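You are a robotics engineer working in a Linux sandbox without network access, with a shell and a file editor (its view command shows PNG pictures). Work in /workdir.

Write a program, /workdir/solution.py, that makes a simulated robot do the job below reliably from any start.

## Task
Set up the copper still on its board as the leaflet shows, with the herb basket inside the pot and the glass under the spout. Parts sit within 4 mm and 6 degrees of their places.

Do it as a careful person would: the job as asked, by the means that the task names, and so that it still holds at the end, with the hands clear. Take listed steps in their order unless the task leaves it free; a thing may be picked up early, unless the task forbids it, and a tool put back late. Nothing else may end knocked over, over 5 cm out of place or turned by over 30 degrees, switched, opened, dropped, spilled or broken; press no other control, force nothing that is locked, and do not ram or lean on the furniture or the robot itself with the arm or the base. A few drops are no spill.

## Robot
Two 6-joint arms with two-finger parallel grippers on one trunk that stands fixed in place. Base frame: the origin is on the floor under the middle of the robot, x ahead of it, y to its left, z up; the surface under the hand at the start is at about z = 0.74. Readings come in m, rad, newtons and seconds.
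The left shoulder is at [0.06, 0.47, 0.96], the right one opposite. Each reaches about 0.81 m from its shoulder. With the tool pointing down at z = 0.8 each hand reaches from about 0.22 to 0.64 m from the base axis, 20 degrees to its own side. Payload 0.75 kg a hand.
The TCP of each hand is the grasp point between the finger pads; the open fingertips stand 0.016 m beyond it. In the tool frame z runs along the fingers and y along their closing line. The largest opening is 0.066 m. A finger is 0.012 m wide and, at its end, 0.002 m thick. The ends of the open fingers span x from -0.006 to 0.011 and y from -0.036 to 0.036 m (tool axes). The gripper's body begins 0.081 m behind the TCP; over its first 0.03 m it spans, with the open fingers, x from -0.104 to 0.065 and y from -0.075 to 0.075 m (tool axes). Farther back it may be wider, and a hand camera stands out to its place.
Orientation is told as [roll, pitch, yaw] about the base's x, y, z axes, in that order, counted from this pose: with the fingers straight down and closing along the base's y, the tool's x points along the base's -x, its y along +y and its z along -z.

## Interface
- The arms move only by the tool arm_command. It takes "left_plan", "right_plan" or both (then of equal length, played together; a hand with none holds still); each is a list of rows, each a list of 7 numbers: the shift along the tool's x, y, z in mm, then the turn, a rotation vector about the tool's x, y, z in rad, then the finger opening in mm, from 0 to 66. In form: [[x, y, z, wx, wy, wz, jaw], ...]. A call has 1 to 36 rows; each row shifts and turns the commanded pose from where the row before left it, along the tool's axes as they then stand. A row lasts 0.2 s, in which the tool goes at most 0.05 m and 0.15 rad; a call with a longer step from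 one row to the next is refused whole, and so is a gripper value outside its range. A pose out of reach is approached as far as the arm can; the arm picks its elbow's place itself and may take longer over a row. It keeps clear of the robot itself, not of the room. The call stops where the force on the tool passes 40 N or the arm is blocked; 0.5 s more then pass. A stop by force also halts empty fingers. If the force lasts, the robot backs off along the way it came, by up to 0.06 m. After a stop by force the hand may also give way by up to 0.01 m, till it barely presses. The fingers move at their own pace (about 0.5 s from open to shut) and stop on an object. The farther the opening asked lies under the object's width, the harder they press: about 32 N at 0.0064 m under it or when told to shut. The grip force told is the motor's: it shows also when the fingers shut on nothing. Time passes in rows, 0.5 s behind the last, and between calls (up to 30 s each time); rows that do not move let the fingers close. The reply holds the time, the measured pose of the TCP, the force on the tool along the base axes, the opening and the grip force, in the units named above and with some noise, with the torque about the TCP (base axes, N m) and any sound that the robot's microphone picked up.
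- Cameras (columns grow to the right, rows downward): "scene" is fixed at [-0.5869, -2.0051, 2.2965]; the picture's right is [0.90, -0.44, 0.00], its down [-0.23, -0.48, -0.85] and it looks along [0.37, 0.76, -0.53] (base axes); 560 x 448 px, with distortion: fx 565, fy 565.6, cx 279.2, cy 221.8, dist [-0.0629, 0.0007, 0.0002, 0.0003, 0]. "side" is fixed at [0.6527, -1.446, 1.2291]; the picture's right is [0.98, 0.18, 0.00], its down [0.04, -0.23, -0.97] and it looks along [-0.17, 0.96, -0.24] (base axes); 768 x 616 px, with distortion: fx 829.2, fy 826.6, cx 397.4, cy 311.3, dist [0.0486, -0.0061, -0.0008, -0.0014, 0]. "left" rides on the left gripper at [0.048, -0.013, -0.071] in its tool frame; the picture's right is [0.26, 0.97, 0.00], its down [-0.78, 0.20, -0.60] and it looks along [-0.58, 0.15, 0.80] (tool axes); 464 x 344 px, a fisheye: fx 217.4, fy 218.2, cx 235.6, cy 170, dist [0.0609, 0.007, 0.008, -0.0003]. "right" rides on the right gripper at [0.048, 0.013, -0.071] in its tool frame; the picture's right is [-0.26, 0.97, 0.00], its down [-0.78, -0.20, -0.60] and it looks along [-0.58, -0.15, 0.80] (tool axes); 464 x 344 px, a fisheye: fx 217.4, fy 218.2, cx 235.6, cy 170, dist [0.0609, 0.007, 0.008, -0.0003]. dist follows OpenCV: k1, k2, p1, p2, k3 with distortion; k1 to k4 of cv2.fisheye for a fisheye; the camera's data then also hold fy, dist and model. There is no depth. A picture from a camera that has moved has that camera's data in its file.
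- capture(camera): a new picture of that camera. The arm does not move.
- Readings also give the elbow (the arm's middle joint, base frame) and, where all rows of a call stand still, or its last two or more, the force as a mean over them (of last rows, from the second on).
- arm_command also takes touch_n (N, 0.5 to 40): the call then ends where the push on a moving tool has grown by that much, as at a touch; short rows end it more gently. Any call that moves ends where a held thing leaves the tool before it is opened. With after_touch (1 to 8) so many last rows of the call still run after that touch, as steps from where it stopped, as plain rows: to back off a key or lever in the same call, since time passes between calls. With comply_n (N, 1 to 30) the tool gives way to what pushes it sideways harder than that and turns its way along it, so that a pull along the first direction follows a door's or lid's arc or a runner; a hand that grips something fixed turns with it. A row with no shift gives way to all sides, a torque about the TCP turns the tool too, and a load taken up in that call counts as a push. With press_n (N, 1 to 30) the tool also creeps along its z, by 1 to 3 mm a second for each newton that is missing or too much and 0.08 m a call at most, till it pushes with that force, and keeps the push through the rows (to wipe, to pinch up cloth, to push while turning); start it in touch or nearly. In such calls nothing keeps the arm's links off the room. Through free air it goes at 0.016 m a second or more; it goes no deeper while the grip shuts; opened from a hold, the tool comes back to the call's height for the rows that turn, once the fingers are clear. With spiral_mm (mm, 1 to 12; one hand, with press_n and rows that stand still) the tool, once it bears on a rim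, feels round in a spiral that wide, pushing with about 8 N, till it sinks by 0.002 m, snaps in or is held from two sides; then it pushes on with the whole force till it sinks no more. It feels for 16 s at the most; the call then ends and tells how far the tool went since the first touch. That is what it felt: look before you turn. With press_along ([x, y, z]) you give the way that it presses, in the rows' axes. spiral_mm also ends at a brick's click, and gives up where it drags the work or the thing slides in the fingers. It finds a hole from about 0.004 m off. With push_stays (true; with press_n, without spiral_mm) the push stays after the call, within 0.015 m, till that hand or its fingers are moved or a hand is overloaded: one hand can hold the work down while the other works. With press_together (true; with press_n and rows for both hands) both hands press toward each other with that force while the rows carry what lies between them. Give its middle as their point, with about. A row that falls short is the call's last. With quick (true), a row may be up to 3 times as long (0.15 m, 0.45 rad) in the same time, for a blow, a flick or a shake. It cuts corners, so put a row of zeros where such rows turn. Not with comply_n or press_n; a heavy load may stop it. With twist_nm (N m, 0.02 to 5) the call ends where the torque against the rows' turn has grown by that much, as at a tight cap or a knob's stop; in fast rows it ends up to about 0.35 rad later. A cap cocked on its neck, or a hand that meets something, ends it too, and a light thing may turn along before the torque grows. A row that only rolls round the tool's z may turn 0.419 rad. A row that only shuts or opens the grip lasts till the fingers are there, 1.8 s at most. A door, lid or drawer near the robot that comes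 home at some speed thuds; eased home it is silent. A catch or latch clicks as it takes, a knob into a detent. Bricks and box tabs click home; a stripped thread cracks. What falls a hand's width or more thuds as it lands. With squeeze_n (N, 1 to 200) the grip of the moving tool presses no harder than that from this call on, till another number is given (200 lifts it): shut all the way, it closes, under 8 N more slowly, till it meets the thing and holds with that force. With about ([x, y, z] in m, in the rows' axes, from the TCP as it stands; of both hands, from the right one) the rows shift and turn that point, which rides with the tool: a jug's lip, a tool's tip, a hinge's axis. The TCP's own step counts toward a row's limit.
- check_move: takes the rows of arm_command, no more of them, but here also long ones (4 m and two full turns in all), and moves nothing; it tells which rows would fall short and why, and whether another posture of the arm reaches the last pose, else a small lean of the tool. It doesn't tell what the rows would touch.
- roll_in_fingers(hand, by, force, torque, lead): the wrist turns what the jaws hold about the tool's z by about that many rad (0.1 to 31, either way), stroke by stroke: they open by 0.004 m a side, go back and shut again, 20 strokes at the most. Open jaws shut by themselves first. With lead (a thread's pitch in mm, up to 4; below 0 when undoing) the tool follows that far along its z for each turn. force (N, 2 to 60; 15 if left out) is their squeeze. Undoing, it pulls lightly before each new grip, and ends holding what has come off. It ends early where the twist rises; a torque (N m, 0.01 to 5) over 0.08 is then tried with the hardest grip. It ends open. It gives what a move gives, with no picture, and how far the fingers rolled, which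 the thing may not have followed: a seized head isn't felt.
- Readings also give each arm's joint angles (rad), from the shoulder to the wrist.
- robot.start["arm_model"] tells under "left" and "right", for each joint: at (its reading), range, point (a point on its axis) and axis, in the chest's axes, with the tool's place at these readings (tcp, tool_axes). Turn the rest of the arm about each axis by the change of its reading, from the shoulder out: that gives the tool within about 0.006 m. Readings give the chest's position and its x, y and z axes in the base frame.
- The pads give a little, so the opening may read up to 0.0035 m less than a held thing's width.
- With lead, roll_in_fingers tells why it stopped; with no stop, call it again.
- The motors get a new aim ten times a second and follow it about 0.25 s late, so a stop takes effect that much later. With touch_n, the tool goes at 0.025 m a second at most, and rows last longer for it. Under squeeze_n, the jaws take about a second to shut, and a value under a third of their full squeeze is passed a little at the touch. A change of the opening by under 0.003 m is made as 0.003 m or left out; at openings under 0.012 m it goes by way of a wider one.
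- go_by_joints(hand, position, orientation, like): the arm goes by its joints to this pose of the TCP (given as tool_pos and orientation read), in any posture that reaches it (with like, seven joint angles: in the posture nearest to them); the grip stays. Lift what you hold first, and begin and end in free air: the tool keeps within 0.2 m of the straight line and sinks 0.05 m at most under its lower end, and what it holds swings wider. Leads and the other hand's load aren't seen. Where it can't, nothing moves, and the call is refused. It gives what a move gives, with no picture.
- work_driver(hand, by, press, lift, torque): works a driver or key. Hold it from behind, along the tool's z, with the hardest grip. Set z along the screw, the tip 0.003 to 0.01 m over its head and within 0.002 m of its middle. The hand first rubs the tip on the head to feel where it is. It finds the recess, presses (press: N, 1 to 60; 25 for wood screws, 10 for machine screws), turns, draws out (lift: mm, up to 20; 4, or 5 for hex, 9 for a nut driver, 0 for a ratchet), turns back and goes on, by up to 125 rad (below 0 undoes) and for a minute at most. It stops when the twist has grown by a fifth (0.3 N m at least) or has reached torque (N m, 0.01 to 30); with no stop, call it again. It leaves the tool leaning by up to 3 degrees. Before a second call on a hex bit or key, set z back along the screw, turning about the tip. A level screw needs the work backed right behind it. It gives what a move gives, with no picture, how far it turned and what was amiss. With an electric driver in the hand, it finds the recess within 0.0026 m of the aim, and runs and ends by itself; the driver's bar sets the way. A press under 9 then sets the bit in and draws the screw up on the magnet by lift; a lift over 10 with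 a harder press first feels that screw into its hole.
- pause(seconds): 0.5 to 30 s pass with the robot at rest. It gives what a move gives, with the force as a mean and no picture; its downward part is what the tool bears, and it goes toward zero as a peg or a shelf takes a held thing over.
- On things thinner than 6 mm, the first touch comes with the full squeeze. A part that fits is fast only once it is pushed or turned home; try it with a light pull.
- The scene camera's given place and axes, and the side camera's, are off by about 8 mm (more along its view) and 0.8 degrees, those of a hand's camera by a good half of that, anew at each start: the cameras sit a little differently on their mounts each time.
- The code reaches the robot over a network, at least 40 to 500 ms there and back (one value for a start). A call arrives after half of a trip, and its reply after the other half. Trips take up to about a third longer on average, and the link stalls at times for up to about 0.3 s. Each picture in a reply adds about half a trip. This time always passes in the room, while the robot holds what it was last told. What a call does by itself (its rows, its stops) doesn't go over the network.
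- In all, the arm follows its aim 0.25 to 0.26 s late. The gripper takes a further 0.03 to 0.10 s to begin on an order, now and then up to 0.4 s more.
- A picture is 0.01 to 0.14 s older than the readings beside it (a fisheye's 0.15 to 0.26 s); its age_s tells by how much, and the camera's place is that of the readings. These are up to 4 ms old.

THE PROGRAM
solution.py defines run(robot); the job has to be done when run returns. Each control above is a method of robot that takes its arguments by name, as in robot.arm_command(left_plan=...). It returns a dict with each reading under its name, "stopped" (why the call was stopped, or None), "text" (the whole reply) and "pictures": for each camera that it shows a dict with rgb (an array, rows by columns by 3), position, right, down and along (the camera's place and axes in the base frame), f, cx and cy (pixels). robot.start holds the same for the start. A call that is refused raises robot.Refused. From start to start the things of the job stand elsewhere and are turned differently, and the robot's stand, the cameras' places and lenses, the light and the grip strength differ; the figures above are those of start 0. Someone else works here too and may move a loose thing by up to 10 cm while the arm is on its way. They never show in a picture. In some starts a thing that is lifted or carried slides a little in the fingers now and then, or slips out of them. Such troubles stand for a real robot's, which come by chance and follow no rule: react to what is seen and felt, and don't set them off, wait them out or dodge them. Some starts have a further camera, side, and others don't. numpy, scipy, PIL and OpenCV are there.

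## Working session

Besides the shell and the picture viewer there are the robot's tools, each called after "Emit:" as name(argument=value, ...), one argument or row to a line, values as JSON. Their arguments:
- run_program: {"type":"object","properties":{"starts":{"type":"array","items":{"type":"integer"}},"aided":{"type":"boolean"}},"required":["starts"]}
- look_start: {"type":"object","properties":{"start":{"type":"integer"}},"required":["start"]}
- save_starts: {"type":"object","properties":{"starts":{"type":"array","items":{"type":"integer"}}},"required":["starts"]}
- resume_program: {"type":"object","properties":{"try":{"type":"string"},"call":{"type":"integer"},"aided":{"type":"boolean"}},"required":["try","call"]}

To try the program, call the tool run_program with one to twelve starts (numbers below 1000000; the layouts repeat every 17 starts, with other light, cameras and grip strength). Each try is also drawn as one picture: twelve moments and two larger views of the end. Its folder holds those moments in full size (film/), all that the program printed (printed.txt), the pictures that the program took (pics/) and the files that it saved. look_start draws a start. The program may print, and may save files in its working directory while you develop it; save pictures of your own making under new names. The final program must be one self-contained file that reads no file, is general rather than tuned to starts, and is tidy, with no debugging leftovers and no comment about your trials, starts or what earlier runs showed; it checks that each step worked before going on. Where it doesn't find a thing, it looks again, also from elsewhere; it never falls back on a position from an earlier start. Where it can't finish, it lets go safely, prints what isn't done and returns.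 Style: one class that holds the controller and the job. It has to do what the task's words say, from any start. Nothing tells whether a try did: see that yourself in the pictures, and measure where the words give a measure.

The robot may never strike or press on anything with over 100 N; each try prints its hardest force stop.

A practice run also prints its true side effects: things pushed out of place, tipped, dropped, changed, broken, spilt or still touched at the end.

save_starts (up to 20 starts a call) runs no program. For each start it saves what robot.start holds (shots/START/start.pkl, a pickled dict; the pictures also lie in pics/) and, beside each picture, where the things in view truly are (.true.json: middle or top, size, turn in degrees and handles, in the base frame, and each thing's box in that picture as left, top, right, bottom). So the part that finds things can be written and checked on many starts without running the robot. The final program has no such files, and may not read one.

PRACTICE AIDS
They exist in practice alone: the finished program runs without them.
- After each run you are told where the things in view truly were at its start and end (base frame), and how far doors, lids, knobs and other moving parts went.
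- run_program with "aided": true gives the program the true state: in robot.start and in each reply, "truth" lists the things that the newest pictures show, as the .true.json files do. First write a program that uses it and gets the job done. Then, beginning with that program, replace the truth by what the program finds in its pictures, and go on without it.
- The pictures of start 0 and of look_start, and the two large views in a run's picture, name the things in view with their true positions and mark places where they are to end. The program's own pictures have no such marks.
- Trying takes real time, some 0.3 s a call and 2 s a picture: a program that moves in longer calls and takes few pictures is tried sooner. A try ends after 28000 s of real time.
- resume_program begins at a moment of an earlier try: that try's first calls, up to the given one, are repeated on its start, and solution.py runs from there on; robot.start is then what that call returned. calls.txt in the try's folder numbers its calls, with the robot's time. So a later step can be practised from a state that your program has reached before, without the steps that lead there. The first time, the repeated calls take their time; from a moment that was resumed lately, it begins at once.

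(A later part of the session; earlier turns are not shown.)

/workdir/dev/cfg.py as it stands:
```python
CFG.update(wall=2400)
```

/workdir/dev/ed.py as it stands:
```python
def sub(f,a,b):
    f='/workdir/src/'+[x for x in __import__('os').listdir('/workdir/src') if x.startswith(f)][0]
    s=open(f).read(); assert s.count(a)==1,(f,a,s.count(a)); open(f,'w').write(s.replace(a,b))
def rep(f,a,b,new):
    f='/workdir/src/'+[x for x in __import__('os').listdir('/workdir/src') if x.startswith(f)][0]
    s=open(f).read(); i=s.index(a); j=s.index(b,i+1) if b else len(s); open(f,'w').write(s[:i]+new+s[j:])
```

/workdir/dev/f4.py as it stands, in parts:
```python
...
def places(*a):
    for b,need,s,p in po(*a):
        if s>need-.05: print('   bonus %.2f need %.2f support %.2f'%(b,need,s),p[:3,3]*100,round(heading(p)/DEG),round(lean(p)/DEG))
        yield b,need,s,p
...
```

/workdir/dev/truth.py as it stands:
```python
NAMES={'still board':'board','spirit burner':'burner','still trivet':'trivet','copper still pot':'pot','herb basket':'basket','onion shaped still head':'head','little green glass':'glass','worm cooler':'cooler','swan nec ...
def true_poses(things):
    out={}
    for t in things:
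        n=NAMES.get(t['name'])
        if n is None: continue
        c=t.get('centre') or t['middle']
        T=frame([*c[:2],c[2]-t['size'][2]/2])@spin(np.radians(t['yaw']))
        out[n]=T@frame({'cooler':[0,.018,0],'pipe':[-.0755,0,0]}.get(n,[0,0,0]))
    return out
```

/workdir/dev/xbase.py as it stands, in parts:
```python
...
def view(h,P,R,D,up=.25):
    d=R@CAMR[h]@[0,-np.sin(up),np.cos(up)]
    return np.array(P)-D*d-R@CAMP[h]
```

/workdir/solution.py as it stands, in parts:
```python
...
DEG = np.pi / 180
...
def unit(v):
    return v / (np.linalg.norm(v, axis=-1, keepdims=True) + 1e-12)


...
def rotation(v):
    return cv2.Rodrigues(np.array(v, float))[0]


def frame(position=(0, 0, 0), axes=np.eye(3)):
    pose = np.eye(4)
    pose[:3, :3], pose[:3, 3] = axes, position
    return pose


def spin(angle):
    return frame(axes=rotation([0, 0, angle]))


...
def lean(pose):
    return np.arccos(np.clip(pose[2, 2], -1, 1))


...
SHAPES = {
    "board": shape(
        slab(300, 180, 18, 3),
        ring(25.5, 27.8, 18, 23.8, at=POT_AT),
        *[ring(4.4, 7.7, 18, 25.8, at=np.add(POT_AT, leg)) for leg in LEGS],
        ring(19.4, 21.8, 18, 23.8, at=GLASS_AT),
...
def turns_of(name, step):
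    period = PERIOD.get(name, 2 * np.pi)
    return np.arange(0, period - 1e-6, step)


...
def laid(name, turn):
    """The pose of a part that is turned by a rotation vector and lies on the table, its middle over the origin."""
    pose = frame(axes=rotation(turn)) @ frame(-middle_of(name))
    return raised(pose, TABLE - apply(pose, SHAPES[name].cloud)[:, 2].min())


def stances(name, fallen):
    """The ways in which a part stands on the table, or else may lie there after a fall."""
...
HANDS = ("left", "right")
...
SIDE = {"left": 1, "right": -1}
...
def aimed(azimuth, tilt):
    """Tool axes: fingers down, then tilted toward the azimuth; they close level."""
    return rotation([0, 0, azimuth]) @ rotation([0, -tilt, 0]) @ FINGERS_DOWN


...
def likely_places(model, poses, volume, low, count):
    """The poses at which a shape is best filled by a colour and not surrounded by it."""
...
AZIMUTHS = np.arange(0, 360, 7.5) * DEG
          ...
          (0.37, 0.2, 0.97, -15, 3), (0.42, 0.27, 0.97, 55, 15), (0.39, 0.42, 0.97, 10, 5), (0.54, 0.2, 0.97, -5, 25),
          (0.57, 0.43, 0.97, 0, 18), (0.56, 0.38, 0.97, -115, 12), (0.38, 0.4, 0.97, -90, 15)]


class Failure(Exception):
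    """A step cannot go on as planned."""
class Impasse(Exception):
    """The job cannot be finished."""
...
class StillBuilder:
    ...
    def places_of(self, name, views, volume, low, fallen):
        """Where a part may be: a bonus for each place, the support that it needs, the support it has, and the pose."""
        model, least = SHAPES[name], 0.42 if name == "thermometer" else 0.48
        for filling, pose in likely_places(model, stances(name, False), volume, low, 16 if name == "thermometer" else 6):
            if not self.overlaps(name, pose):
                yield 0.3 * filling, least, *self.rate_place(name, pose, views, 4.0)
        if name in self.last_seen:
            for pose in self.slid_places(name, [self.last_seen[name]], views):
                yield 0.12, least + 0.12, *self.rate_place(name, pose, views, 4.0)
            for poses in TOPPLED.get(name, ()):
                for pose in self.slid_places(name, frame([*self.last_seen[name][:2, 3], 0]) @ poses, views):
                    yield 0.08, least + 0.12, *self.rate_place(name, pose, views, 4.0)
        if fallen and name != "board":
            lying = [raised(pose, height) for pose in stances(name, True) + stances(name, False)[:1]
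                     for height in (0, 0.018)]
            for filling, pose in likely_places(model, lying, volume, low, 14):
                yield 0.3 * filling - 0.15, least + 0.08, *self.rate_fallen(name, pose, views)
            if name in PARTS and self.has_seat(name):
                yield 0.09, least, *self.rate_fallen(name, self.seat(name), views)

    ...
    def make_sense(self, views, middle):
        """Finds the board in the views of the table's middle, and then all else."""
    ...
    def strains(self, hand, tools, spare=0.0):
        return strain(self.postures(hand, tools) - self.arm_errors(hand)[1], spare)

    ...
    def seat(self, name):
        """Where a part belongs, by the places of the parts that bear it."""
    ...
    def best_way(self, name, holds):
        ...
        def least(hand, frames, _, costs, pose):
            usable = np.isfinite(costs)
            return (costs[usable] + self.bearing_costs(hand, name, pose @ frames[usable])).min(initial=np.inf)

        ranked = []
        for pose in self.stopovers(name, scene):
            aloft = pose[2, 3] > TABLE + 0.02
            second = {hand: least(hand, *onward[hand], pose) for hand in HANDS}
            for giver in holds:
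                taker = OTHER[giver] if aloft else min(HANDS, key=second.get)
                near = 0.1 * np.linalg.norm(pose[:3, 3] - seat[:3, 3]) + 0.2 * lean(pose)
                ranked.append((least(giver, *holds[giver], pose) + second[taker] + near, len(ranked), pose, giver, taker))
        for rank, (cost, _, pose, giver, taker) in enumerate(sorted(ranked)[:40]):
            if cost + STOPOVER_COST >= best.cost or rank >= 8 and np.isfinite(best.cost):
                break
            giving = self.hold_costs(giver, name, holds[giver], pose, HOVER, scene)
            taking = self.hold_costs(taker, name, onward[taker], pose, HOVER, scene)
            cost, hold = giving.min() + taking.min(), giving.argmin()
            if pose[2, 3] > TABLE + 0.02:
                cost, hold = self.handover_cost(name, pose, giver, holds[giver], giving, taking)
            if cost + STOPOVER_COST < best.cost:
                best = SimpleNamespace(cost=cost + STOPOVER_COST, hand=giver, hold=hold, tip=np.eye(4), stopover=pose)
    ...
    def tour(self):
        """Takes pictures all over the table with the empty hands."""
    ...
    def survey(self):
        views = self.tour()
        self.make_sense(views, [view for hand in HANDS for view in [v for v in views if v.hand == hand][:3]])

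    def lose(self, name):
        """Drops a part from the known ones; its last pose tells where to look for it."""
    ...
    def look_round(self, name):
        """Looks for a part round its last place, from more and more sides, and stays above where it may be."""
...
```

```bash
cd /workdir; cat src/6e_*.py
```

```text
    # ------------------------------------------------------------ looking for things

    def free_hands(self, point):
        """The empty hands, the nearest to a point first."""
        return sorted((hand for hand in HANDS if not self.load_of(hand)),
                      key=lambda hand: np.linalg.norm(SHOULDER[hand] - point))

    def tour(self):
        """Takes pictures all over the table with the empty hands."""
        views, hands = [], self.free_hands(SHOULDER["left"])
        self.jaw.update(dict.fromkeys(hands, OPEN))
        for hand in HANDS:
            self.park(hand)
        for hand in hands:
            for x, y, z, azimuth, tilt in SURVEY:
                tool = frame([x, y * SIDE[hand], z], aimed(azimuth * SIDE[hand] * DEG, tilt * DEG))
                with suppress(Failure):
                    if room(hand, tool, OPEN, self.scene(hand)) > 0.025:
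                        self.travel(hand, tool)
                        views.append(self.look(hand) if self.anchor else self.picture(hand))
            self.park(hand)
        return views

    def survey(self):
        views = self.tour()
        self.make_sense(views, [view for hand in HANDS for view in [v for v in views if v.hand == hand][:3]])

    def lose(self, name):
        """Drops a part from the known ones; its last pose tells where to look for it."""
        if name in self.anchor:
            if name in self.unproven:
                self.mirages[name].append(self.pose(name)[:3, 3])
            if name not in self.unproven or name not in self.last_seen:
                self.last_seen[name] = self.pose(name)
            del self.anchor[name]
            self.held_by.pop(name, None)
            self.done.discard(name)

    def look_round(self, name):
        """Looks for a part round its last place, from more and more sides, and stays above where it may be."""
        model, views = SHAPES[name], []
        centre = np.r_[apply(self.last_seen[name], middle_of(name))[:2], TABLE]
        radius = np.linalg.norm((model.high - model.low)[:2]) / 2
        area = np.mgrid[-0.3:0.3:0.012, -0.3:0.3:0.012, 0:1].reshape(3, -1).T
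        self.unsafe = centre + UP * model.high[2] + area[np.linalg.norm(area, axis=1) < 0.11 + radius]
        hands = self.free_hands(centre)
        for round_of_looks in ((hands[0],) * 3, (hands[0], hands[-1], hands[-1])):
            for hand in round_of_looks:
                with suppress(Failure):
                    self.park(OTHER[hand])
                    views.append(self.watch(hand, centre, [], [view.way for view in views], dip=0.9,
                                            distances=0.8 * radius + np.array([0.22, 0.27, 0.33, 0.39])))
            self.search([name], views, centre, fallen=True)
            if name in self.anchor:
                break
        self.unsafe = area[:0]
        return views

    def find_again(self, name):
        """Looks for a part round the spot where it was last seen, and then everywhere."""
        self.searches[name] += 1
        views = self.look_round(name) if name in self.last_seen else []
        if name not in self.anchor:
            views += self.tour()
            self.replay(views, list(self.anchor))
            self.search([name], views, fallen=True)
        if name in self.anchor:
            self.replay(views, [name])
            self.searches[name] = 0

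    def take_stock(self):
        """Sees to it that all things on the table are where they are thought to be."""
        suspects = self.suspects()
        for hand in HANDS if suspects else ():
            with suppress(Failure):
                self.withdraw(hand)
        for name in suspects:
            self.suspicion[name] = 0
            if name in self.done and "board" not in suspects:
                self.inspect(name, self.free_hands(self.pose(name)[:3, 3])[:1])
            else:
                self.lose(name)
        for name in COLOUR_OF:
            while name not in self.anchor and self.searches[name] < (1 if name in ("holder", "rest") else 2):
                self.find_again(name)

    def check_scene(self):
        for name in self.suspects():
            raise Failure(f"the {name} seems to have moved")

    def make_out_spout(self):
        """Looks at the cooler from all sides until it is clear where its spout points."""
        views = []
        while self.clarity["cooler"] < 15:
            if len(views) == 6:
                raise Failure("the cooler's spout cannot be made out")
            middle = apply(self.pose("cooler"), UP * 0.03)
            ways = [view.way for view in views]
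            views.append(self.watch(self.free_hands(middle)[0], middle, ["cooler"], ways, dip=0.7))
            pose, self.clarity["cooler"] = self.best_turn("cooler", self.pose("cooler"), views)
            self.believe("cooler", pose, self.resting_doubt("cooler", pose, 2, 4))

    def sees(self, hand, name):
        fit = self.look(hand).fits.get(name)
        return bool(fit and fit.good)

    def confirm(self, hand, name):
        """Makes sure that a part is where it is thought to be, or near it. One in the fingers is still there."""
        for shift, turn in [(0, 0), (4, 4)] + [(8, 15), (4, 25)] * (name in self.held_by):
            self.loosen(name, self.play_of(name, shift, turn) * (shift > 0))
            if self.sees(hand, name):
                return
        if name not in self.held_by or self.is_empty(self.held_by[name], name):
            raise Lost(name)

    def inspect(self, name, hands):
        """Makes sure of a part's pose from where the hands are, or else from other places."""
        if any([self.sees(hand, name) for hand in hands]):
            return
        ways, top = [], apply(self.pose(name), UP * SHAPES[name].high[2] * 0.7)
        self.loosen(name, spread(3, 3))
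        for hand in (*hands, *hands):
            with suppress(Failure):
                view = self.watch(hand, top, [name], ways)
                ways.append(view.way)
                if name in view.fits and view.fits[name].good:
                    return
        raise Lost(name)

    def play_of(self, name, shift, turn):
        """The covariance of a part that may have shifted and turned by so many mm and degrees."""
        if name not in self.held_by:
            return self.resting_doubt(name, self.pose(name), shift, turn)
        about_pads = carried(frame(-PAD) @ self.own_pose(name))
        return about_pads @ spread([shift, 0.3 * shift, shift], [0.4 * turn, turn, 0.4 * turn]) @ about_pads.T

    # ------------------------------------------------------------ handling

    def approach(self, hand, name, grasp):
        """Brings the open fingers round a part, looking again at each step."""
        afar = raised(backed(self.pose(name) @ grasp, 0.09), 0.03)
        if np.isfinite(self.strains(hand, afar)) and room(hand, afar, self.jaw[hand], self.scene(hand)) > 0.02:
            self.travel(hand, afar)
            self.confirm(hand, name)
        self.travel(hand, backed(self.pose(name) @ grasp))
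        self.confirm(hand, name)
        self.check_scene()
        outside = self.tool(hand)
        try:
            for back, tolerance in ((0.024, 2 * MM), (0, 1.2 * MM)):
                self.settle(hand, backed(self.pose(name) @ grasp, back), tolerance)
                self.confirm(hand, name)
            if np.linalg.norm(gap(self.tool(hand), self.pose(name) @ grasp)[:3]) > 1.5 * MM:
                self.settle(hand, self.pose(name) @ grasp, MM)
        except Failure:
            self.glide(hand, outside)
            raise

    def pick(self, hand, name, index):
        """Takes a part from the table, from its seat or from the other hand."""
        part, giver, lift = PARTS[name], self.held_by.get(name), self.lift_for(name)
        if not giver:
            self.park(OTHER[hand])
        self.jaw[hand], self.attempt = part.opening[index], (hand, self.pose(name) @ part.frames[index])
        self.approach(hand, name, part.frames[index])
        in_hand = inverse(self.tool(hand)) @ self.pose(name)
        self.set_jaw(hand, 0)
        if not -7 * MM < self.width[hand] - part.width[index] < 3 * MM:
            self.set_jaw(hand, part.opening[index])
            self.glide(hand, backed(self.tool(hand)))
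            raise Failure(f"the fingers did not close on the {name}")
        self.believe(name, in_hand, spread(0.5, 0.5), hand)
        if giver:
            self.set_jaw(giver, self.release_opening(giver))
            self.glide(giver, backed(self.tool(giver)))
        else:
            self.glide(hand, raised(self.tool(hand), lift), learn=False)
        self.loosen(name, self.play_of(name, 1.5, 5))
        self.confirm(hand, name)

    def is_empty(self, hand, name):
        return self.width[hand] < max(0.3 * PARTS[name].width.min(), 2 * MM)

    def check_hold(self, hand, name):
        """Finds out how a part sits in the fingers after a move."""
        if self.is_empty(hand, name):
            raise Lost(name)
        self.loosen(name, self.play_of(name, 0.5, 1.5))
        self.confirm(hand, name)

    def lined_up(self, name, target):
        """The pose of a held part that has its leads where they are at the target; it may keep a small lean."""
        pose, leads = self.pose(name), PARTS[name].leads
        if name == "thermometer" or lean(inverse(target) @ pose) > 2 * DEG:
            return target
        now, wanted = apply(pose, leads), apply(target, leads)
        a, b = ((points - points.mean(0))[:, :2] @ [1, 1j] for points in (now, wanted))
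        return frame(wanted.mean(0)) @ spin(np.angle((b * a.conj()).sum())) @ frame(-now.mean(0)) @ pose

    def offset(self, name, target):
        """How far a part's leads are beside their places at the target, and how far above them."""
        misses = apply(self.pose(name), PARTS[name].leads) - apply(target, PARTS[name].leads)
        return np.linalg.norm(misses[:, :2], axis=1).max(), misses[:, 2].max()

    def bring(self, hand, name, pose, tolerance):
        self.settle(hand, pose @ inverse(self.own_pose(name)), tolerance)
        self.loosen(name, self.play_of(name, 0.1, 0.3))

    def insert(self, hand, name, turn):
        """Lowers a held part into its seat while the other hand's camera watches."""
        part = PARTS[name]
        subjects = [name, part.support] + ["cooler"] * (name == "pipe")
        distances = (0.13,) * (name in ("basket", "thermometer")) + (0.17, 0.21, 0.26, 0.32)

        def above(height):
            return raised(self.seat(name) @ turn, height)

        self.travel(hand, above(part.entry + HOVER) @ inverse(self.own_pose(name)))
        self.check_hold(hand, name)
        mouth = apply(above(part.entry + 0.004), part.leads).mean(0)
        last = above(0) @ inverse(self.own_pose(name))
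        ways = []
        for attempt in range(4):
            self.check_scene()
            ways.append(self.watch(OTHER[hand], mouth, subjects, ways[-1:], [last, backed(last)], distances).way)
            self.check_scene()
            if lean(inverse(above(0)) @ self.pose(name)) > 12 * DEG:
                raise Failure(f"the {name} has turned in the fingers")
            self.bring(hand, name, above(part.entry + (0.004 if attempt else 0.009)), MM)
            self.look(hand)
            if attempt and self.line_up(hand, name, subjects, above):
                if self.lower(hand, name, above):
                    return self.let_go(hand, name, self.seat(name)[2, 3])
                self.glide(hand, raised(self.tool(hand), 0.007 - self.offset(name, above(part.entry))[1]), 0.3, False)
                self.loosen(name, self.play_of(name, 1, 6))
                self.check_hold(hand, name)
        raise Failure(f"the {name} does not go into its seat")

    def line_up(self, hand, name, subjects, above):
        """Brings a part right over its seat; tells whether the watching camera bears that out."""
        entry = PARTS[name].entry
        for _ in range(6):
            fits = self.look(OTHER[hand]).fits
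            unsure = [subject for subject in subjects if subject in fits and fits[subject].support < 0.42]
            beside, over = self.offset(name, above(entry))
            for subject in unsure:
                self.loosen(subject, self.play_of(subject, 2, 5))
            if not unsure:
                if beside < 0.8 * MM and over < 5.5 * MM:
                    break
                self.bring(hand, name, self.lined_up(name, above(entry + 0.003)), 0.7 * MM)
            self.look(hand)
        return not unsure

    def lower(self, hand, name, above):
        """Lowers a part step by step; tells whether it went down to its seat."""
        heights = PARTS[name].entry - np.array([6, 12, 25]) * MM
        for height in [*heights[heights > 3 * MM], -MM]:
            self.glide(hand, self.lined_up(name, above(height)) @ inverse(self.own_pose(name)), 0.2, learn=False)
            target = above(max(height, 0))
            held_up = self.offset(name, target)[1] > 2.5 * MM
            self.loosen(name, self.play_of(name, 1, 5 if held_up else 1))
            self.look(hand)
            self.look(OTHER[hand])
            beside, over = self.offset(name, target)
            askew = lean(inverse(target) @ self.pose(name))
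            if beside > 2.8 * MM or over > (4.5 if height > 0 else 3.5) * MM or askew > 5 * DEG:
                return False
        return True

    def let_go(self, hand, name, height):
        """Opens the fingers and backs off; a part that is about upright comes to stand at that height."""
        pose = self.pose(name)
        unrest = spread(1.5, 4 if name == "thermometer" or lean(pose) > 5 * DEG else [1, 1, 2])
        if lean(pose) < 0.3:
            pose = frame([*pose[:2, 3], height]) @ spin(heading(pose))
        self.set_jaw(hand, self.release_opening(hand))
        self.believe(name, pose, unrest)
        self.look(hand)
        self.glide(hand, backed(self.tool(hand)))
        self.loosen(name, unrest / 2)

    def set_down(self, hand, name, pose):
        """Stands a held part on the table."""
        self.travel(hand, raised(pose, HOVER) @ inverse(self.own_pose(name)))
        self.check_hold(hand, name)
        self.bring(hand, name, raised(pose, 0.005), MM)
        self.look(hand)
        self.glide(hand, self.lined_up(name, pose) @ inverse(self.own_pose(name)), 0.2, learn=False)
        self.let_go(hand, name, pose[2, 3])
        self.inspect(name, [hand])

    def put_away(self, hand, name):
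        """Puts a held part on a free spot of the table, lying if it cannot stand."""
        scene, grip = self.clouds(), inverse(self.own_pose(name))
        lying = {"pipe": [[np.pi / 2, 0, 0], [-np.pi / 2, 0, 0]], "thermometer": [[63 * DEG, 0, 0]]}
        rests = [laid(name, turn) @ same for turn in lying.get(name, [np.zeros(3)]) for same in same_turns(name)[::8]]
        poses = np.array([frame([*spot[:2], 0]) @ spin(angle) @ rest for spot in free_spots(name, scene)[::3]
                          for angle in np.arange(0, 6.28, 0.5) for rest in rests]).reshape(-1, 4, 4)
        costs = self.reach_costs(hand, name, poses @ grip, HOVER)
        for i in np.argsort(costs)[:min(np.isfinite(costs).sum(), 3000):10]:
            if room(hand, poses[i] @ grip, self.release_opening(hand), scene) > 2 * MM:
                return self.set_down(hand, name, poses[i])
        raise Failure(f"there is no room for the {name}")

    def lay_off(self, hand, name):
        """Lowers a held part straight onto whatever is under it, and lets go."""
        tool, scene, load = self.tool(hand), self.scene(hand), (SHAPES[name], self.own_pose(name))
        while room(hand, tool, self.width[hand], scene, load) > MM:
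            tool = raised(tool, -MM)
        with suppress(Failure):
            self.glide(hand, tool, 0.3, learn=False)
        self.let_go(hand, name, (tool @ load[1])[2, 3])

    def give_way(self, hand, name):
        """After a stop under a heavy load: asks less of the shoulder from now on, and stands a low part down."""
        torque = shoulder_torques(hand, self.tool(hand), PARTS[name].mass)
        if torque > EASY_TORQUE:
            self.easy_torque[hand] = min(self.easy_torque[hand], torque - 1)
            if self.pose(name)[2, 3] < TABLE + 0.016:
                self.lay_off(hand, name)

    def withdraw(self, hand):
        """Takes a hand up and out of the way; an empty one opens first."""
        if not self.load_of(hand):
            self.set_jaw(hand, max(self.jaw[hand], self.release_opening(hand)))
        above = [tool for tool in self.escapes(hand, self.tool(hand)) if tool[2, 3] < 1.05]
        if above and self.tool(hand)[2, 3] < 0.92:
            with suppress(Failure):
                self.travel(hand, max(above, key=lambda tool: tool[2, 3]))
        self.park(hand)

    def deliver(self, name):
        """Takes a held part to its seat, or as far as a stopover."""
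        hand = self.held_by[name]
        self.park(OTHER[hand])
        holds = self.present_holds(name)
        way = self.best_way(name, {hand: holds})
        turn = way.tip @ same_turns(name)[way.hold]
        self.attempt = hand, (self.seat(name) if way.stopover is None else way.stopover) @ way.tip @ holds[0][way.hold]
        if way.stopover is None:
            self.insert(hand, name, turn)
            self.inspect(name, [hand, OTHER[hand]])
        elif way.stopover[2, 3] < TABLE + 0.02:
            self.set_down(hand, name, way.stopover @ turn)
        else:
            self.travel(hand, way.stopover @ holds[0][way.hold])
            self.check_hold(hand, name)
            self.pick(*self.best_grasp(name))

    def is_home(self, name):
        """Whether a part sits in its seat; one that did so is allowed for the unrest of its estimate."""
        if name in self.held_by or name not in self.anchor or not self.has_seat(name):
            return False
        seat, pose = self.seat(name), self.pose(name)
        turn = wrapped(heading(pose) - heading(seat), PERIOD[name]) if name in PERIOD else 0
        shift, angle = (5.5 * MM, 6 * DEG) if name in self.done else (3.5 * MM, 3.5 * DEG)
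        return np.linalg.norm(pose[:3, 3] - seat[:3, 3]) < shift and max(abs(turn), lean(pose)) < angle

    def next_part(self):
        """The first part of the leaflet that is not in its place; one in the fingers goes first."""
        self.done = {name for name in PARTS if self.is_home(name)}
        return next((name for name in [*self.held_by, *PARTS] if name not in self.done), None)

    def topmost(self, name):
        """The part that has to come off first if this one is to be moved."""
        for cover in COVERS.get(name, ()):
            if cover in self.anchor and self.is_near_seat(cover) and self.pose(cover)[2, 3] > TABLE + 0.015:
                return self.topmost(cover)
        return name

    def measure(self, name):
        """Takes a part's pose anew, from two sides."""
        middle, ways = apply(self.pose(name), middle_of(name)), []
        self.loosen(name, spread(2, 2))
        for hand in self.free_hands(middle):
            with suppress(Failure):
                ways.append(self.watch(hand, middle, [name], ways).way)

    def advance(self, name):
        """Does the next thing that brings a part nearer to its seat."""
        self.take_stock()
        if name not in self.anchor or not self.has_seat(name):
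            raise Impasse(f"the {name} or its seat is nowhere to be seen")
        if name not in self.held_by and self.topmost(name) != name:
            self.measure(name)
        if name != self.next_part():
            return
        if name in self.held_by:
            in_turn = self.done >= set(list(PARTS)[:list(PARTS).index(name)])
            return self.deliver(name) if in_turn else self.put_away(self.held_by[name], name)
        name = self.topmost(name)
        if name == "cooler":
            self.make_out_spout()
        try:
            grasp = self.best_grasp(name)
        except Failure:
            self.lose(name)
            raise
        self.pick(*grasp)

    def review(self):
        """Looks at the finished still from both sides."""
        for name in PARTS:
            self.loosen(name, spread(0.7, 0.7))
        for hand in HANDS:
            self.park(OTHER[hand])
            middle = apply(self.pose("board"), UP * 0.15)
            ways = []
            for _ in range(2):
                ways.append(self.watch(hand, middle, ["pipe", "glass"], ways, distances=(0.28, 0.34, 0.4), dip=0.4).way)
        self.take_stock()

    def recover(self, failure):
        """After a failed step: draws empty hands back, and notes what has gone missing."""
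        if self.attempt:
            self.shunned[self.attempt[0]].append(self.attempt[1])
        lost = [failure.name] if isinstance(failure, Lost) and failure.name not in self.held_by else []
        for name, hand in list(self.held_by.items()):
            self.set_jaw(hand, 0)
            if self.is_empty(hand, name):
                self.lose(name)
            elif isinstance(failure, Stopped) and failure.hand == hand:
                with suppress(Failure):
                    self.give_way(hand, name)
        for hand in HANDS:
            if not self.load_of(hand):
                with suppress(Failure):
                    self.withdraw(hand)
        for name in lost:
            self.lose(name)

    def assemble(self):
        """Works through the leaflet until a last look finds all parts in their places."""
        steps, reviewed = Counter(), False
        while True:
            name, self.attempt = self.next_part(), None
            steps[name] += 1
            if name is None and (reviewed or steps[name] > 4):
                return
            if steps[name] > 16 + 3 * (name in self.held_by):
                raise Impasse(f"the {name} cannot be brought to its place")
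            try:
                self.advance(name) if name else self.review()
                reviewed = name is None
            except Failure as failure:
                print(f"Trouble with the {name or 'last look'}: {failure}")
                self.recover(failure)

    def finish(self):
        """Puts down what is still held, takes the hands away and tells what is not done."""
        for name, hand in list(self.held_by.items()):
            for way in (self.put_away, self.put_away, self.lay_off):
                with suppress(Failure, self.robot.Refused):
                    if name in self.held_by:
                        way(hand, name)
        for hand in HANDS:
            with suppress(Failure, self.robot.Refused):
                self.withdraw(hand)
        undone = [name for name in PARTS if not self.is_home(name)]
        print("Not in place: " + ", ".join(undone) if undone else "The still is set up.")

    def build(self):
        try:
            for hand in HANDS:
                self.take_control(hand)
            self.survey()
            self.assemble()
        except (Impasse, Failure, self.robot.Refused) as reason:
            print(f"Giving up: {reason}")
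        self.finish()


def run(robot):
    StillBuilder(robot).build()
```

```bash
cd /workdir; export OMP_NUM_THREADS=1 OPENBLAS_NUM_THREADS=1; cat dev/build.py; cat dev/p2.py; cat dev/tail_log.py; cat dev/p2a.txt | tail -30
```

```text
import glob,sys
src=''.join(open(f).read() for f in sorted(glob.glob('/workdir/src/*.py')))
tail=''.join(open('/workdir/dev/'+f).read()+'\n' for f in sys.argv[1:])
open('/workdir/solution.py','w').write(src+('\n\n'+tail if tail else ''))
# kinematic stand-in: python dev/p2.py layout[:seed] ...
from p1 import *
import os,io,contextlib
LEANS=dict(burner=[90,180],trivet=[90,180],pot=[90,112],basket=[84],head=[65,115],glass=[94,180],cooler=[90],pipe=[90,-90],thermometer=[64,90,180])
def play(s,seed=None,flip=None,fall=None):
    B=builder(s); ev=[]; note=''
    if fall:
        R=np.random.default_rng(seed); names=list(PARTS); k=names.index(fall)
        for n in names[:k]: B.believe(n,B.seat(n),spread(1,1))
        a=B.pose(fall)[:2,3]; b=B.seat(fall)[:2,3]; L=R.choice(LEANS[fall])
        for _ in range(500):
            P=frame([*(a+(b-a)*R.uniform(0,.7)+R.normal(size=2)*.04),0])@spin(R.uniform(0,6.28))@laid(fall,[L*DEG,0,0]); c=apply(P,SHAPES[fall].cloud)
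            if c[:,0].min()>.23 and c[:,0].max()<.74 and cKDTree(B.clouds([fall])[:,:2]).query(c[:,:2])[0].min()>.003: break
        B.believe(fall,P,spread(1,1)); note=f'{L} at {V2(P[:2,3])}'
    elif seed is not None:
        R=np.random.default_rng(seed)
        for k in range(200):
            n=R.choice(['board']*12+['pot','cooler','head','trivet','glass','burner','basket','thermometer','rest']); a=R.uniform(0,6.28); d=R.uniform(.04,.1); M=frame([d*np.cos(a),d*np.sin(a),0])
            ns=[n]+['pipe']*(n=='rest'); c=np.concatenate([apply(M@B.pose(m),SHAPES[m].cloud) for m in ns])
            if c[:,0].min()>.24 and c[:,0].max()<.74 and cKDTree(B.clouds(ns)[:,:2]).query(c[:,:2])[0].min()>.012:
                for m in ns: B.believe(m,M@B.pose(m),spread(1,1))
                note=f'{n}{V2(M[:2,3])}'; break
        if n=='thermometer' or flip: 
            T=TOPPLED['thermometer'][R.integers(3) if flip is None else flip-1]; B.believe('thermometer',frame([*B.pose('thermometer')[:2,3],0])@T[R.integers(len(T))],spread(1,1)); note+=' toppled %d'%round(lean(B.pose('thermometer'))/DEG)
    B.clarity['cooler']=99; st=NS(t=0,lean=0,room=1)
    def drive(hand,stages,pace=1,learn=True):
        n=B.load_of(hand); T=np.array([t for x in stages for t in x]); q=np.r_[[B.joints[hand]],B.postures(hand,T)]
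        up=np.diff(q[:,1])<-.002
        if up.any(): st.t=max(st.t,shoulder_torques(hand,T,PARTS[n].mass if n else 0)[up].max())
        if n: st.lean=max(st.lean,max(lean(t@B.own_pose(n)) for t in T))
        B.joints[hand]=q[-1]
        if not n: B.width[hand]=B.jaw[hand]
    def set_jaw(hand,o,**k):
        B.jaw[hand]=o
        if o>0: B.width[hand]=o
        elif not B.load_of(hand): B.width[hand]=st.w
    pick=B.pick
    def mypick(h,n,i): st.w=PARTS[n].width[i]; ev.append(f'{h[0]}{tl(B.pose(n)@PARTS[n].frames[i])}'); pick(h,n,i)
    good=NS(good=True,support=.8)
    B.drive,B.set_jaw,B.pick=drive,set_jaw,mypick
    B.look=lambda h,*a:NS(fits={n:good for n in B.anchor})
    def again(n):
        if n in B.last_seen: B.believe(n,B.last_seen[n],spread(1,1))
        else: B.searches[n]+=1
    B.find_again=again
    rec=B.recover
    def recover(f):
        if fall and 'no hand' in str(f) and sum('no hand' in e for e in ev)>0: raise Impasse
        ev.append('!'+str(f).replace('the ','')[:24]); rec(f)
        if os.environ.get('V'): print(ev[-5:],file=sys.stderr)
    B.recover=recover; adv=B.advance; cur=[None]
    def close():
        if cur[0]: ev.append((f'T{st.t:.1f} ' if st.t>9.5 else '')+(f'L{st.lean/DEG:.0f} ' if st.lean>.1 and cur[0] not in('pipe','thermometer') else '')+'|')
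        st.t=st.lean=0
    def advance(n):
        if fall and n!=fall: raise Done
        if n!=cur[0]: close(); cur[0]=n; ev.append(n[:3])
        adv(n)
    B.advance=advance; t=time.time()
    if flip:
        for n in list(PARTS)[:-1]: B.believe(n,B.seat(n),spread(1,1))
    try:
        with contextlib.redirect_stdout(io.StringIO()): B.assemble()
        close()
    except Done: pass
    except Impasse as e: ev.append('IMPASSE')
    out=[]
    for e in ev:
        if out and out[-1][0]==e: out[-1][1]+=1
        else: out.append([e,1])
    print(s,seed,note,'%.0fs'%(time.time()-t),' '.join(e+(f'x{k}' if k>1 else '') for e,k in out),flush=True); return B
class Done(Exception): pass
def V2(x): return '(%.0f,%.0f)'%tuple(x*100)
if __name__=='__main__':
    for a in sys.argv[1:]:
        if a in PARTS:
            for s in range(0,17,2): play(s,s+7*len(a),fall=a)
        else: play(*map(int,a.split(':')))
import pickle,time,os,traceback,resource,faulthandler
from sys import exit
np.set_printoptions(precision=1,suppress=True,linewidth=200)
exec(open('/workdir/dev/truth.py').read())
CFG=dict(resume=None,until=None)
exec(open('/workdir/dev/cfg.py').read())
LOG=open('log.txt','w',buffering=1); T0=time.time(); os.makedirs('v',exist_ok=True); os.makedirs('st',exist_ok=True)
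faulthandler.enable(LOG)
class Tap:
    def __init__(s,r): s.r=r; s.start=r.start; s.n=0; s.Refused=r.Refused; s.truth={}; s.fresh={}; s.t=0; s.take(r.start)
    def take(s,r):
        s.t=r.get('t',s.t)
        if r.get('pictures') and 'truth' in r:
            P=true_poses(r['truth']); s.fresh={NAMES[t['name']]:(t,P[NAMES[t['name']]]) for t in r['truth'] if t['name'] in NAMES}; s.moved(); s.truth.update(s.fresh)
    def moved(s):
        B=getattr(StillBuilder,'me',None)
        for n,(t,P) in s.fresh.items():
            if n in s.truth and B and (n!=getattr(B,'active',None) or not getattr(B,'touched',0)):
                t0,P0=s.truth[n]; d=np.array(t['centre'])-t0['centre']
                if np.linalg.norm(d)>.0015 or abs(t['tilt']-t0['tilt'])>2: say('   MOVED',n,V(d),'yaw',t['yaw']-t0['yaw'],'tilt',t['tilt'])
    def __getattr__(s,k):
        def f(**a):
            r=getattr(s.r,k)(**a); s.n+=1; s.take(r)
            extra=[l for l in r['text'].split('\n') if not l.startswith(('left_','right_','t:','chest','head pan','taken','stops so far')) and 'joints allow' not in l and l.strip()]
            if r.get('stopped') or extra: say('   !!',r.get('stopped'),extra)
            return r
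        return f
def say(*a): print(f'{TAP.n} t{TAP.t:.0f}',*a,file=LOG)
def V(x,k=1e3): return '('+' '.join(f'{v*k:.1f}' for v in np.ravel(x))+')'
def wrap(name,before=None,after=None):
    f=getattr(StillBuilder,name)
    def g(B,*a,**k):
        if before: before(B,*a,**k)
        try: r=f(B,*a,**k)
        except Failure as e: say('  FAIL in',name,repr(e)); raise
        if after: after(B,r,*a,**k)
        return r
    setattr(StillBuilder,name,g)
def tilt_of(T): return np.degrees(np.arccos(-T[2,2]))
def after_look(B,v,hand,names=None):
    n=getattr(B,'active',None); s=f' look {hand[0]} '+' '.join(f"{m[:4]}{'' if f.good else '?'}{f.support*100:.0f}"+(f'/{f.surprise:.0f}' if f.surprise>4.5 else '') for m,f in v.fits.items())
    if n in B.anchor:
        P=B.pose(n)
        if n in B.held_by: s+=f' | grip {V(apply(inverse(B.own_pose(n)),PAD))} w{B.width[B.held_by[n]]*1e3:.1f}'
        if all(m in B.anchor for m in [PARTS[n].support]+['cooler']*(n=='pipe')):
            S=B.seat(n)
            if np.linalg.norm((P-S)[:3,3])<.07: s+=f' | seat {V((P-S)[:3,3])}'+(f' yaw {np.degrees(wrapped(heading(P)-heading(S),PERIOD[n])):.1f}' if n in PERIOD else '')
        s+=f' lean {np.degrees(lean(P)):.1f}'
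        if n in TAP.fresh: t,Q=TAP.fresh[n]; s+=f" | true z{Q[2,3]*1e3:.0f} tilt {t['tilt']} d{V((P-Q)[:3,3])}"
    say(s)
    L=dict(v.lens); L['rgb']=cv2.imencode('.png',L['rgb'])[1]
    pickle.dump(dict(lens=L,hand=hand,camera=v.camera,mount=B.mount(hand),poses={m:B.pose(m) for m in B.anchor},tools={h:B.tool(h) for h in HANDS},width=dict(B.width),joints=v.joints,truth=TAP.fresh,fits={m:(f.support,f.count,f.good,f.pose) for m,f in v.fits.items()},active=n),open(f'v/{TAP.n}.pkl','wb'))
def save(B,tag): pickle.dump(({k:v for k,v in B.__dict__.items() if k not in('robot',)},TAP.n,TAP.truth),open(f'st/{tag}.pkl','wb'))
def before_advance(B,name='review'):
    if getattr(B,'active',None)!=name: B.active=name if name in PARTS else None; B.touched=0; save(B,name); say('=====',name,f'wall {time.time()-T0:.0f}')
    save(B,f'c{TAP.n}')
    if time.time()-T0>CFG.get('wall',2400) or CFG['until']==name: raise SystemExit
def after_drive(B,r,hand,stages,*a,**k):
    e=gap(stages[-1][-1],B.tool(hand)); F=B.reading[hand+'_force']
    if np.linalg.norm(e[:3])>.005 or np.linalg.norm(F)>25 or CFG.get('moves'): say(f'   drive {hand[0]} {len(stages)} err {V(B.tool(hand)[:3,:3]@e[:3])} {np.degrees(np.linalg.norm(e[3:])):.1f}deg F{V(F,1)}')
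DR=[]
def before_drive(B,hand,stages,pace=1,learn=True): DR.append(dict(n=TAP.n,hand=hand,q0=B.joints[hand].copy(),want=B.reading_for(hand,stages[-1][-1]),lag=B.lag[hand].copy(),load=B.load_of(hand),own=B.load_of(hand) and B.own_pose(B.load_of(hand)),pace=pace,learn=learn))
def after_drive2(B,r,hand,*a,**k): DR[-1].update(q1=B.joints[hand].copy(),cmd=B.command[hand],F=B.reading[hand+'_force'])
wrap('drive',before_drive,after_drive2)
wrap('look',after=after_look); wrap('advance',before_advance); wrap('review',before_advance); wrap('drive',after=after_drive)
wrap('pick',lambda B,h,n,i:say('PICK',h,n,f'tilt {tilt_of(B.pose(n)@PARTS[n].frames[i]):.0f} at',V(apply(PARTS[n].frames[i],PAD)),'from',V(B.pose(n)[:3,3],100),'q',V(B.postures(h,B.pose(n)@PARTS[n].frames[i]),1)))
wrap('set_jaw',lambda B,*a,**k:setattr(B,'touched',1),after=lambda B,r,h,o,**k:say(f'  jaw {h[0]} {o*1e3:.0f} -> {B.width[h]*1e3:.1f} F',B.reading[h+'_grip_force']))
wrap('watch',after=lambda B,v,h,t,*a,**k:say(f'  watch az {np.degrees(np.arctan2(v.way[1],v.way[0])):.0f} dip {np.degrees(np.arcsin(-v.way[2])):.0f} d {np.linalg.norm(v.camera[:3,3]-t):.2f}'))
for m in ('insert','lower','set_down','find_again','let_go','survey','recover','inspect','lose','tour','put_away','measure'): wrap(m,lambda B,*a,m=m,**k:say(m.upper(),*[x for x in a if isinstance(x,str)]))
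def run(robot):
    global TAP
    TAP=Tap(robot); B=StillBuilder.me=StillBuilder.__new__(StillBuilder)
    if CFG['resume']:
        D,TAP.n,TAP.truth=pickle.load(open(CFG['resume'],'rb')); B.__dict__.update(dict(suspicion=dict.fromkeys(SHAPES,0.),searches=dict.fromkeys(SHAPES,0),unsafe=np.zeros((0,3)),done=set(),shunned={h:[] for h in HANDS},unproven=set(),mirages={n:[] for n in SHAPES},easy_torque=dict.fromkeys(HANDS,EASY_TORQUE))); B.__dict__.update(D); B.robot=TAP; B.active=None
        StillBuilder.take_control=lambda *a:None; first=StillBuilder.survey
        def skip(B): StillBuilder.survey=first
        StillBuilder.survey=skip
    else: B.__init__(TAP)
    try: B.build()
    except SystemExit: pass
    except BaseException: traceback.print_exc(file=LOG); print(traceback.format_exc()[-300:])
    save(B,'end'); pickle.dump(DR,open('st/drives.pkl','wb')); say("END",f"wall {time.time()-T0:.0f} mem {resource.getrusage(0).ru_maxrss//1024}"); print('home:',sum(B.is_home(n) for n in PARTS),f'wall {time.time()-T0:.0f}')
12 54 90 at (40,21) 2s bur l45
14 56 90 at (46,10) 2s bur l24
16 58 180 at (64,11) 10s bur l45 r49
0 42 84 at (71,35) 2s bas l28
2 44 84 at (57,38) 2s bas l27
4 46 84 at (69,8) 4s bas l46
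6 48 84 at (36,2) 2s bas l18
8 50 84 at (62,15) 1s bas l28
10 52 84 at (43,26) 1s bas l2
12 54 84 at (46,32) 2s bas l46
14 56 84 at (56,20) 1s bas l41
16 58 84 at (30,14) 2s bas l15
0 28 115 at (65,16) 5s hea !no hand can bring head t IMPASSE
2 30 65 at (59,44) 2s hea l21
4 32 115 at (62,17) 2s hea l26
6 34 65 at (68,3) 2s hea l75
8 36 65 at (62,32) 2s hea l52
10 38 65 at (67,14) 2s hea l50
12 40 115 at (55,16) 3s hea l27
14 42 65 at (63,-2) 5s hea l75
16 44 115 at (54,37) 3s hea l5
0 42 90 at (43,-37) 2s coo r22
2 44 90 at (38,-28) 110s coo r45 l82
4 46 90 at (40,-34) 1s coo r17
6 48 90 at (44,-47) 17s coo r61
8 50 90 at (44,-34) 2s coo r38
10 52 90 at (38,-36) 4s coo r31
12 54 90 at (35,-30) 33s coo r41 r15
14 56 90 at (50,-41) 344s coo r68 !right arm finds no free x18 IMPASSE
16 58 90 at (38,-44) 30s coo r24 r15
```

```bash
cd /workdir; export OMP_NUM_THREADS=1 OPENBLAS_NUM_THREADS=1; cp -r src src_022; (timeout 560 python dev/p2.py 0 1 2 3 4 5 6 7 8 > dev/p2a.txt 2>&1 &); timeout 560 python dev/p2.py 9 10 11 12 13 14 15 16 > dev/p2b.txt 2>&1; sleep 15; cat dev/p2a.txt dev/p2b.txt
```

```text
0 None  32s bur l53 | tri l45 | pot l75 L25 | bas l68 | hea l68 | gla r8 | coo r15 | pip r45 | the r60 |
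1 None  25s bur l30 | tri l30 | pot l38 | bas l38 | hea l45 | gla r38 | coo r45 | pip r38 | the r30 |
2 None  50s bur l30 | tri l30 | pot l38 | bas l38 | hea l45 | gla r45 | coo r82 L25 | pip r90 | the l60 |
3 None  54s bur l15 r15 | tri l0 r45 | pot r75 T9.9 | bas r68 | hea r30 | gla r15 | coo r0 | pip r23 | the r53 |
4 None  76s bur l60 | tri l0 r38 | pot l15 r45 | bas l75 | hea l82 L25 | gla l38 | coo r30 | pip r23 l90 | the r60 |
9 None  37s bur l60 | tri l45 | pot l82 L25 | bas l68 | hea l75 | gla r15 | coo r30 | pip r90 | the l68 |
10 None  53s bur l38 | tri l38 | pot l75 | bas l45 | hea l60 | gla l30 L13 | coo r45 | pip r52 | the r68 |
11 None  30s bur l23 | tri l15 | pot l30 | bas l38 | hea l38 | gla r15 | coo r38 | pip r30 | the r38 |
12 None  25s bur l30 | tri l23 | pot l38 | bas l38 | hea l45 | gla r15 | coo r15 | pip r68 | the r60 |
13 None  24s bur l15 | tri l8 | pot l23 | bas l52 | hea l30 | gla r8 | coo r15 | pip r45 | the r60 |
14 None  25s bur r30 | tri l38 | pot l75 L25 | bas l45 | hea l82 T9.6 | gla r45 | coo r0 | pip r30 | the r45 |
15 None  23s bur l23 | tri l15 | pot l23 | bas l38 | hea r60 T9.5 | gla r15 | coo r15 | pip r45 | the r60 |
16 None  25s bur l30 | tri l23 | pot l30 | bas l38 | hea l45 | gla r15 | coo r23 | pip r75 | the r60 |
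```

```bash
cd /workdir; cat dev/p2a.txt; ps aux | grep p2.py | head -3
```

```text
0 None  32s bur l53 | tri l45 | pot l75 L25 | bas l68 | hea l68 | gla r8 | coo r15 | pip r45 | the r60 |
1 None  25s bur l30 | tri l30 | pot l38 | bas l38 | hea l45 | gla r38 | coo r45 | pip r38 | the r30 |
2 None  50s bur l30 | tri l30 | pot l38 | bas l38 | hea l45 | gla r45 | coo r82 L25 | pip r90 | the l60 |
3 None  54s bur l15 r15 | tri l0 r45 | pot r75 T9.9 | bas r68 | hea r30 | gla r15 | coo r0 | pip r23 | the r53 |
4 None  76s bur l60 | tri l0 r38 | pot l15 r45 | bas l75 | hea l82 L25 | gla l38 | coo r30 | pip r23 l90 | the r60 |
5 None  64s bur l60 | tri l45 | pot l82 | bas l68 | hea l82 | gla l38 | coo r45 | pip r15 l82 | the r8 l90 |
6 None  28s bur l60 | tri l38 | pot l75 L25 | bas r38 | hea l52 | gla r38 | coo r15 | pip r38 | the r52 |
7 None  51s bur l15 | tri l8 | pot l23 | bas l23 | hea l45 | gla r68 L24 | coo r0 l75 | pip r82 | the r68 |
8 None  43s bur l52 | tri l38 | pot l75 | bas l52 | hea l53 | gla r15 | coo r15 | pip r75 | the r52 |
agent     9263  0.0  0.0   4320  2660 ?        S    14:14   0:00 grep p2.py
```

```bash
cd /workdir; awk 'length>120{print FILENAME":"FNR": "$0}' src/*.py; grep -n "#" src/*.py | grep -v -- "-----" | wc -l; cat dev/ed.py
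```

```text
src/2_parts.py:79:         return [spin(angle) @ laid(name, [side * np.pi / 2, 0, 0]) for side in (1, -1) for angle in turns_of(name, 0.17)]
src/4_vision.py:81:             view.edges[width] = np.array([255 * np.exp(-0.5 * (near / width) ** 2).mean(0) for near in layers], np.uint8)
src/6b_find.py:104:         for filling, pose in likely_places(model, stances(name, False), volume, low, 16 if name == "thermometer" else 6):
src/6c_move.py:139:         """Stages from here to a goal: the shortest way over a few frames whose sweeps are free. None if there is none."""
src/6d_plan.py:81:             turns += [spin(way) @ frame(axes=rotation([0, tilt * DEG, 0])) for way in AZIMUTHS[::6] for tilt in (45, 90)]
src/6d_plan.py:133:                 ranked.append((least(giver, *holds[giver], pose) + second[taker] + near, len(ranked), pose, giver, taker))
src/6d_plan.py:169:         costs = (self.strains(hand, tools, 0.05) + 6 * distance + 1.5 * (np.arcsin(-ways[:, 2]) - dip) ** 2 + 0.15 * travel
28
def sub(f,a,b):
    f='/workdir/src/'+[x for x in __import__('os').listdir('/workdir/src') if x.startswith(f)][0]
    s=open(f).read(); assert s.count(a)==1,(f,a,s.count(a)); open(f,'w').write(s.replace(a,b))
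def rep(f,a,b,new):
    f='/workdir/src/'+[x for x in __import__('os').listdir('/workdir/src') if x.startswith(f)][0]
    s=open(f).read(); i=s.index(a); j=s.index(b,i+1) if b else len(s); open(f,'w').write(s[:i]+new+s[j:])
```

```bash
cd /workdir/dev; cat > e4.py <<'EOF'
from ed import *
sub('2','''        return [spin(angle) @ laid(name, [side * np.pi / 2, 0, 0]) for side in (1, -1) for angle in turns_of(name, 0.17)]
''','''        return [spin(angle) @ laid(name, [side * np.pi / 2, 0, 0])
                for side in (1, -1) for angle in turns_of(name, 0.17)]
''')
sub('4','''            view.edges[width] = np.array([255 * np.exp(-0.5 * (near / width) ** 2).mean(0) for near in layers], np.uint8)
''','''            view.edges[width] = np.uint8([255 * np.exp(-0.5 * (near / width) ** 2).mean(0) for near in layers])
''')
sub('6b','''        model, least = SHAPES[name], 0.42 if name == "thermometer" else 0.48
        for filling, pose in likely_places(model, stances(name, False), volume, low, 16 if name == "thermometer" else 6):
''','''        model, (least, count) = SHAPES[name], (0.42, 16) if name == "thermometer" else (0.48, 6)
        for filling, pose in likely_places(model, stances(name, False), volume, low, count):
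''')
sub('6c','"""Stages from here to a goal: the shortest way over a few frames whose sweeps are free. None if there is none."""',
 '"""Stages from here to a goal: the shortest way over a few frames whose sweeps are free, or None."""')
sub('6d','''            turns += [spin(way) @ frame(axes=rotation([0, tilt * DEG, 0])) for way in AZIMUTHS[::6] for tilt in (45, 90)]
''','''            turns += [spin(way) @ frame(axes=rotation([0, tilt * DEG, 0]))
                      for way in AZIMUTHS[::6] for tilt in (45, 90)]
''')
sub('6d','''                near = 0.1 * np.linalg.norm(pose[:3, 3] - seat[:3, 3]) + 0.2 * lean(pose)
                ranked.append((least(giver, *holds[giver], pose) + second[taker] + near, len(ranked), pose, giver, taker))
''','''                near = 0.1 * np.linalg.norm(pose[:3, 3] - seat[:3, 3]) + 0.2 * lean(pose)
                cost = least(giver, *holds[giver], pose) + second[taker] + near
                ranked.append((cost, len(ranked), pose, giver, taker))
''')
sub('6d','''        costs = (self.strains(hand, tools, 0.05) + 6 * distance + 1.5 * (np.arcsin(-ways[:, 2]) - dip) ** 2 + 0.15 * travel
                 + sum(2 * (unit(ways[:, :2]) @ unit(way[:2])) ** 2 + 2 * np.exp(10 * (ways @ way - 1))
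                       for way in earlier))
''','''        costs = self.strains(hand, tools, 0.05) + 6 * distance + 1.5 * (np.arcsin(-ways[:, 2]) - dip) ** 2
        costs += 0.15 * travel
        for way in earlier:
            costs += 2 * (unit(ways[:, :2]) @ unit(way[:2])) ** 2 + 2 * np.exp(10 * (ways @ way - 1))
''')
sub('6e','''    def tour(self):
        """Takes pictures all over the table with the empty hands."""
''','''    def tour(self, repeat=0):
        """Takes pictures all over the table with the empty hands; each repeat does so from other places."""
''')
sub('6e','''                tool = frame([x, y * SIDE[hand], z], aimed(azimuth * SIDE[hand] * DEG, tilt * DEG))
''','''                place = (np.array([x, y, z]) + repeat * SURVEY_SHIFT) * [1, SIDE[hand], 1]
                tool = frame(place, aimed(azimuth * SIDE[hand] * DEG, tilt * DEG))
''')
rep('6e','    def survey(self):','    def lose(self','''    def survey(self):
        for repeat in range(3):
            views = self.tour(repeat)
            middle = [view for hand in HANDS for view in [view for view in views if view.hand == hand][:3]]
            with suppress(Failure):
                return self.make_sense(views, middle)
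        raise Impasse("the board is nowhere to be seen")

''')
sub('6e','''        self.searches[name] += 1
        views = self.look_round(name) if name in self.last_seen else []
        if name not in self.anchor:
            views += self.tour()
''','''        self.searches[name] += 1
        views = self.look_round(name) if name in self.last_seen else []
        if name not in self.anchor:
            views += self.tour(self.searches[name] - 1)
''')
sub('6a','''(0.56, 0.38, 0.97, -115, 12), (0.38, 0.4, 0.97, -90, 15)]
''','''(0.56, 0.38, 0.97, -115, 12), (0.38, 0.4, 0.97, -90, 15)]
SURVEY_SHIFT = np.array([-0.015, 0.035, 0.015])
MOST_STEPS = 24  # for one part
''')
sub('6e','if steps[name] > 16 + 3 * (name in self.held_by):','if steps[name] > MOST_STEPS + 3 * (name in self.held_by):')
EOF
python e4.py; cd ..; python dev/build.py; awk 'length>120' solution.py; python -c "import solution"; wc solution.py; grep -n "open(\|pickle\|print(" solution.py
python - <<'EOF'
import ast,re
src=open('/workdir/solution.py').read(); t=ast.parse(src)
names=[]
for n in ast.walk(t):
    if isinstance(n,(ast.FunctionDef,ast.ClassDef)): names.append(n.name)
for n in t.body:
    if isinstance(n,ast.Assign):
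        for x in ast.walk(n.targets[0]):
            if isinstance(x,ast.Name): names.append(x.id)
    if isinstance(n,(ast.Import,ast.ImportFrom)):
        names+= [a.asname or a.name for a in n.names]
print([n for n in names if len(re.findall(r'\b'+re.escape(n)+r'\b',src))<2])
EOF
```

```text
  2334  14427 120360 solution.py
2306:                print(f"Trouble with the {name or 'last look'}: {failure}")
2320:        print("Not in place: " + ", ".join(undone) if undone else "The still is set up.")
2329:            print(f"Giving up: {reason}")
['run']
```

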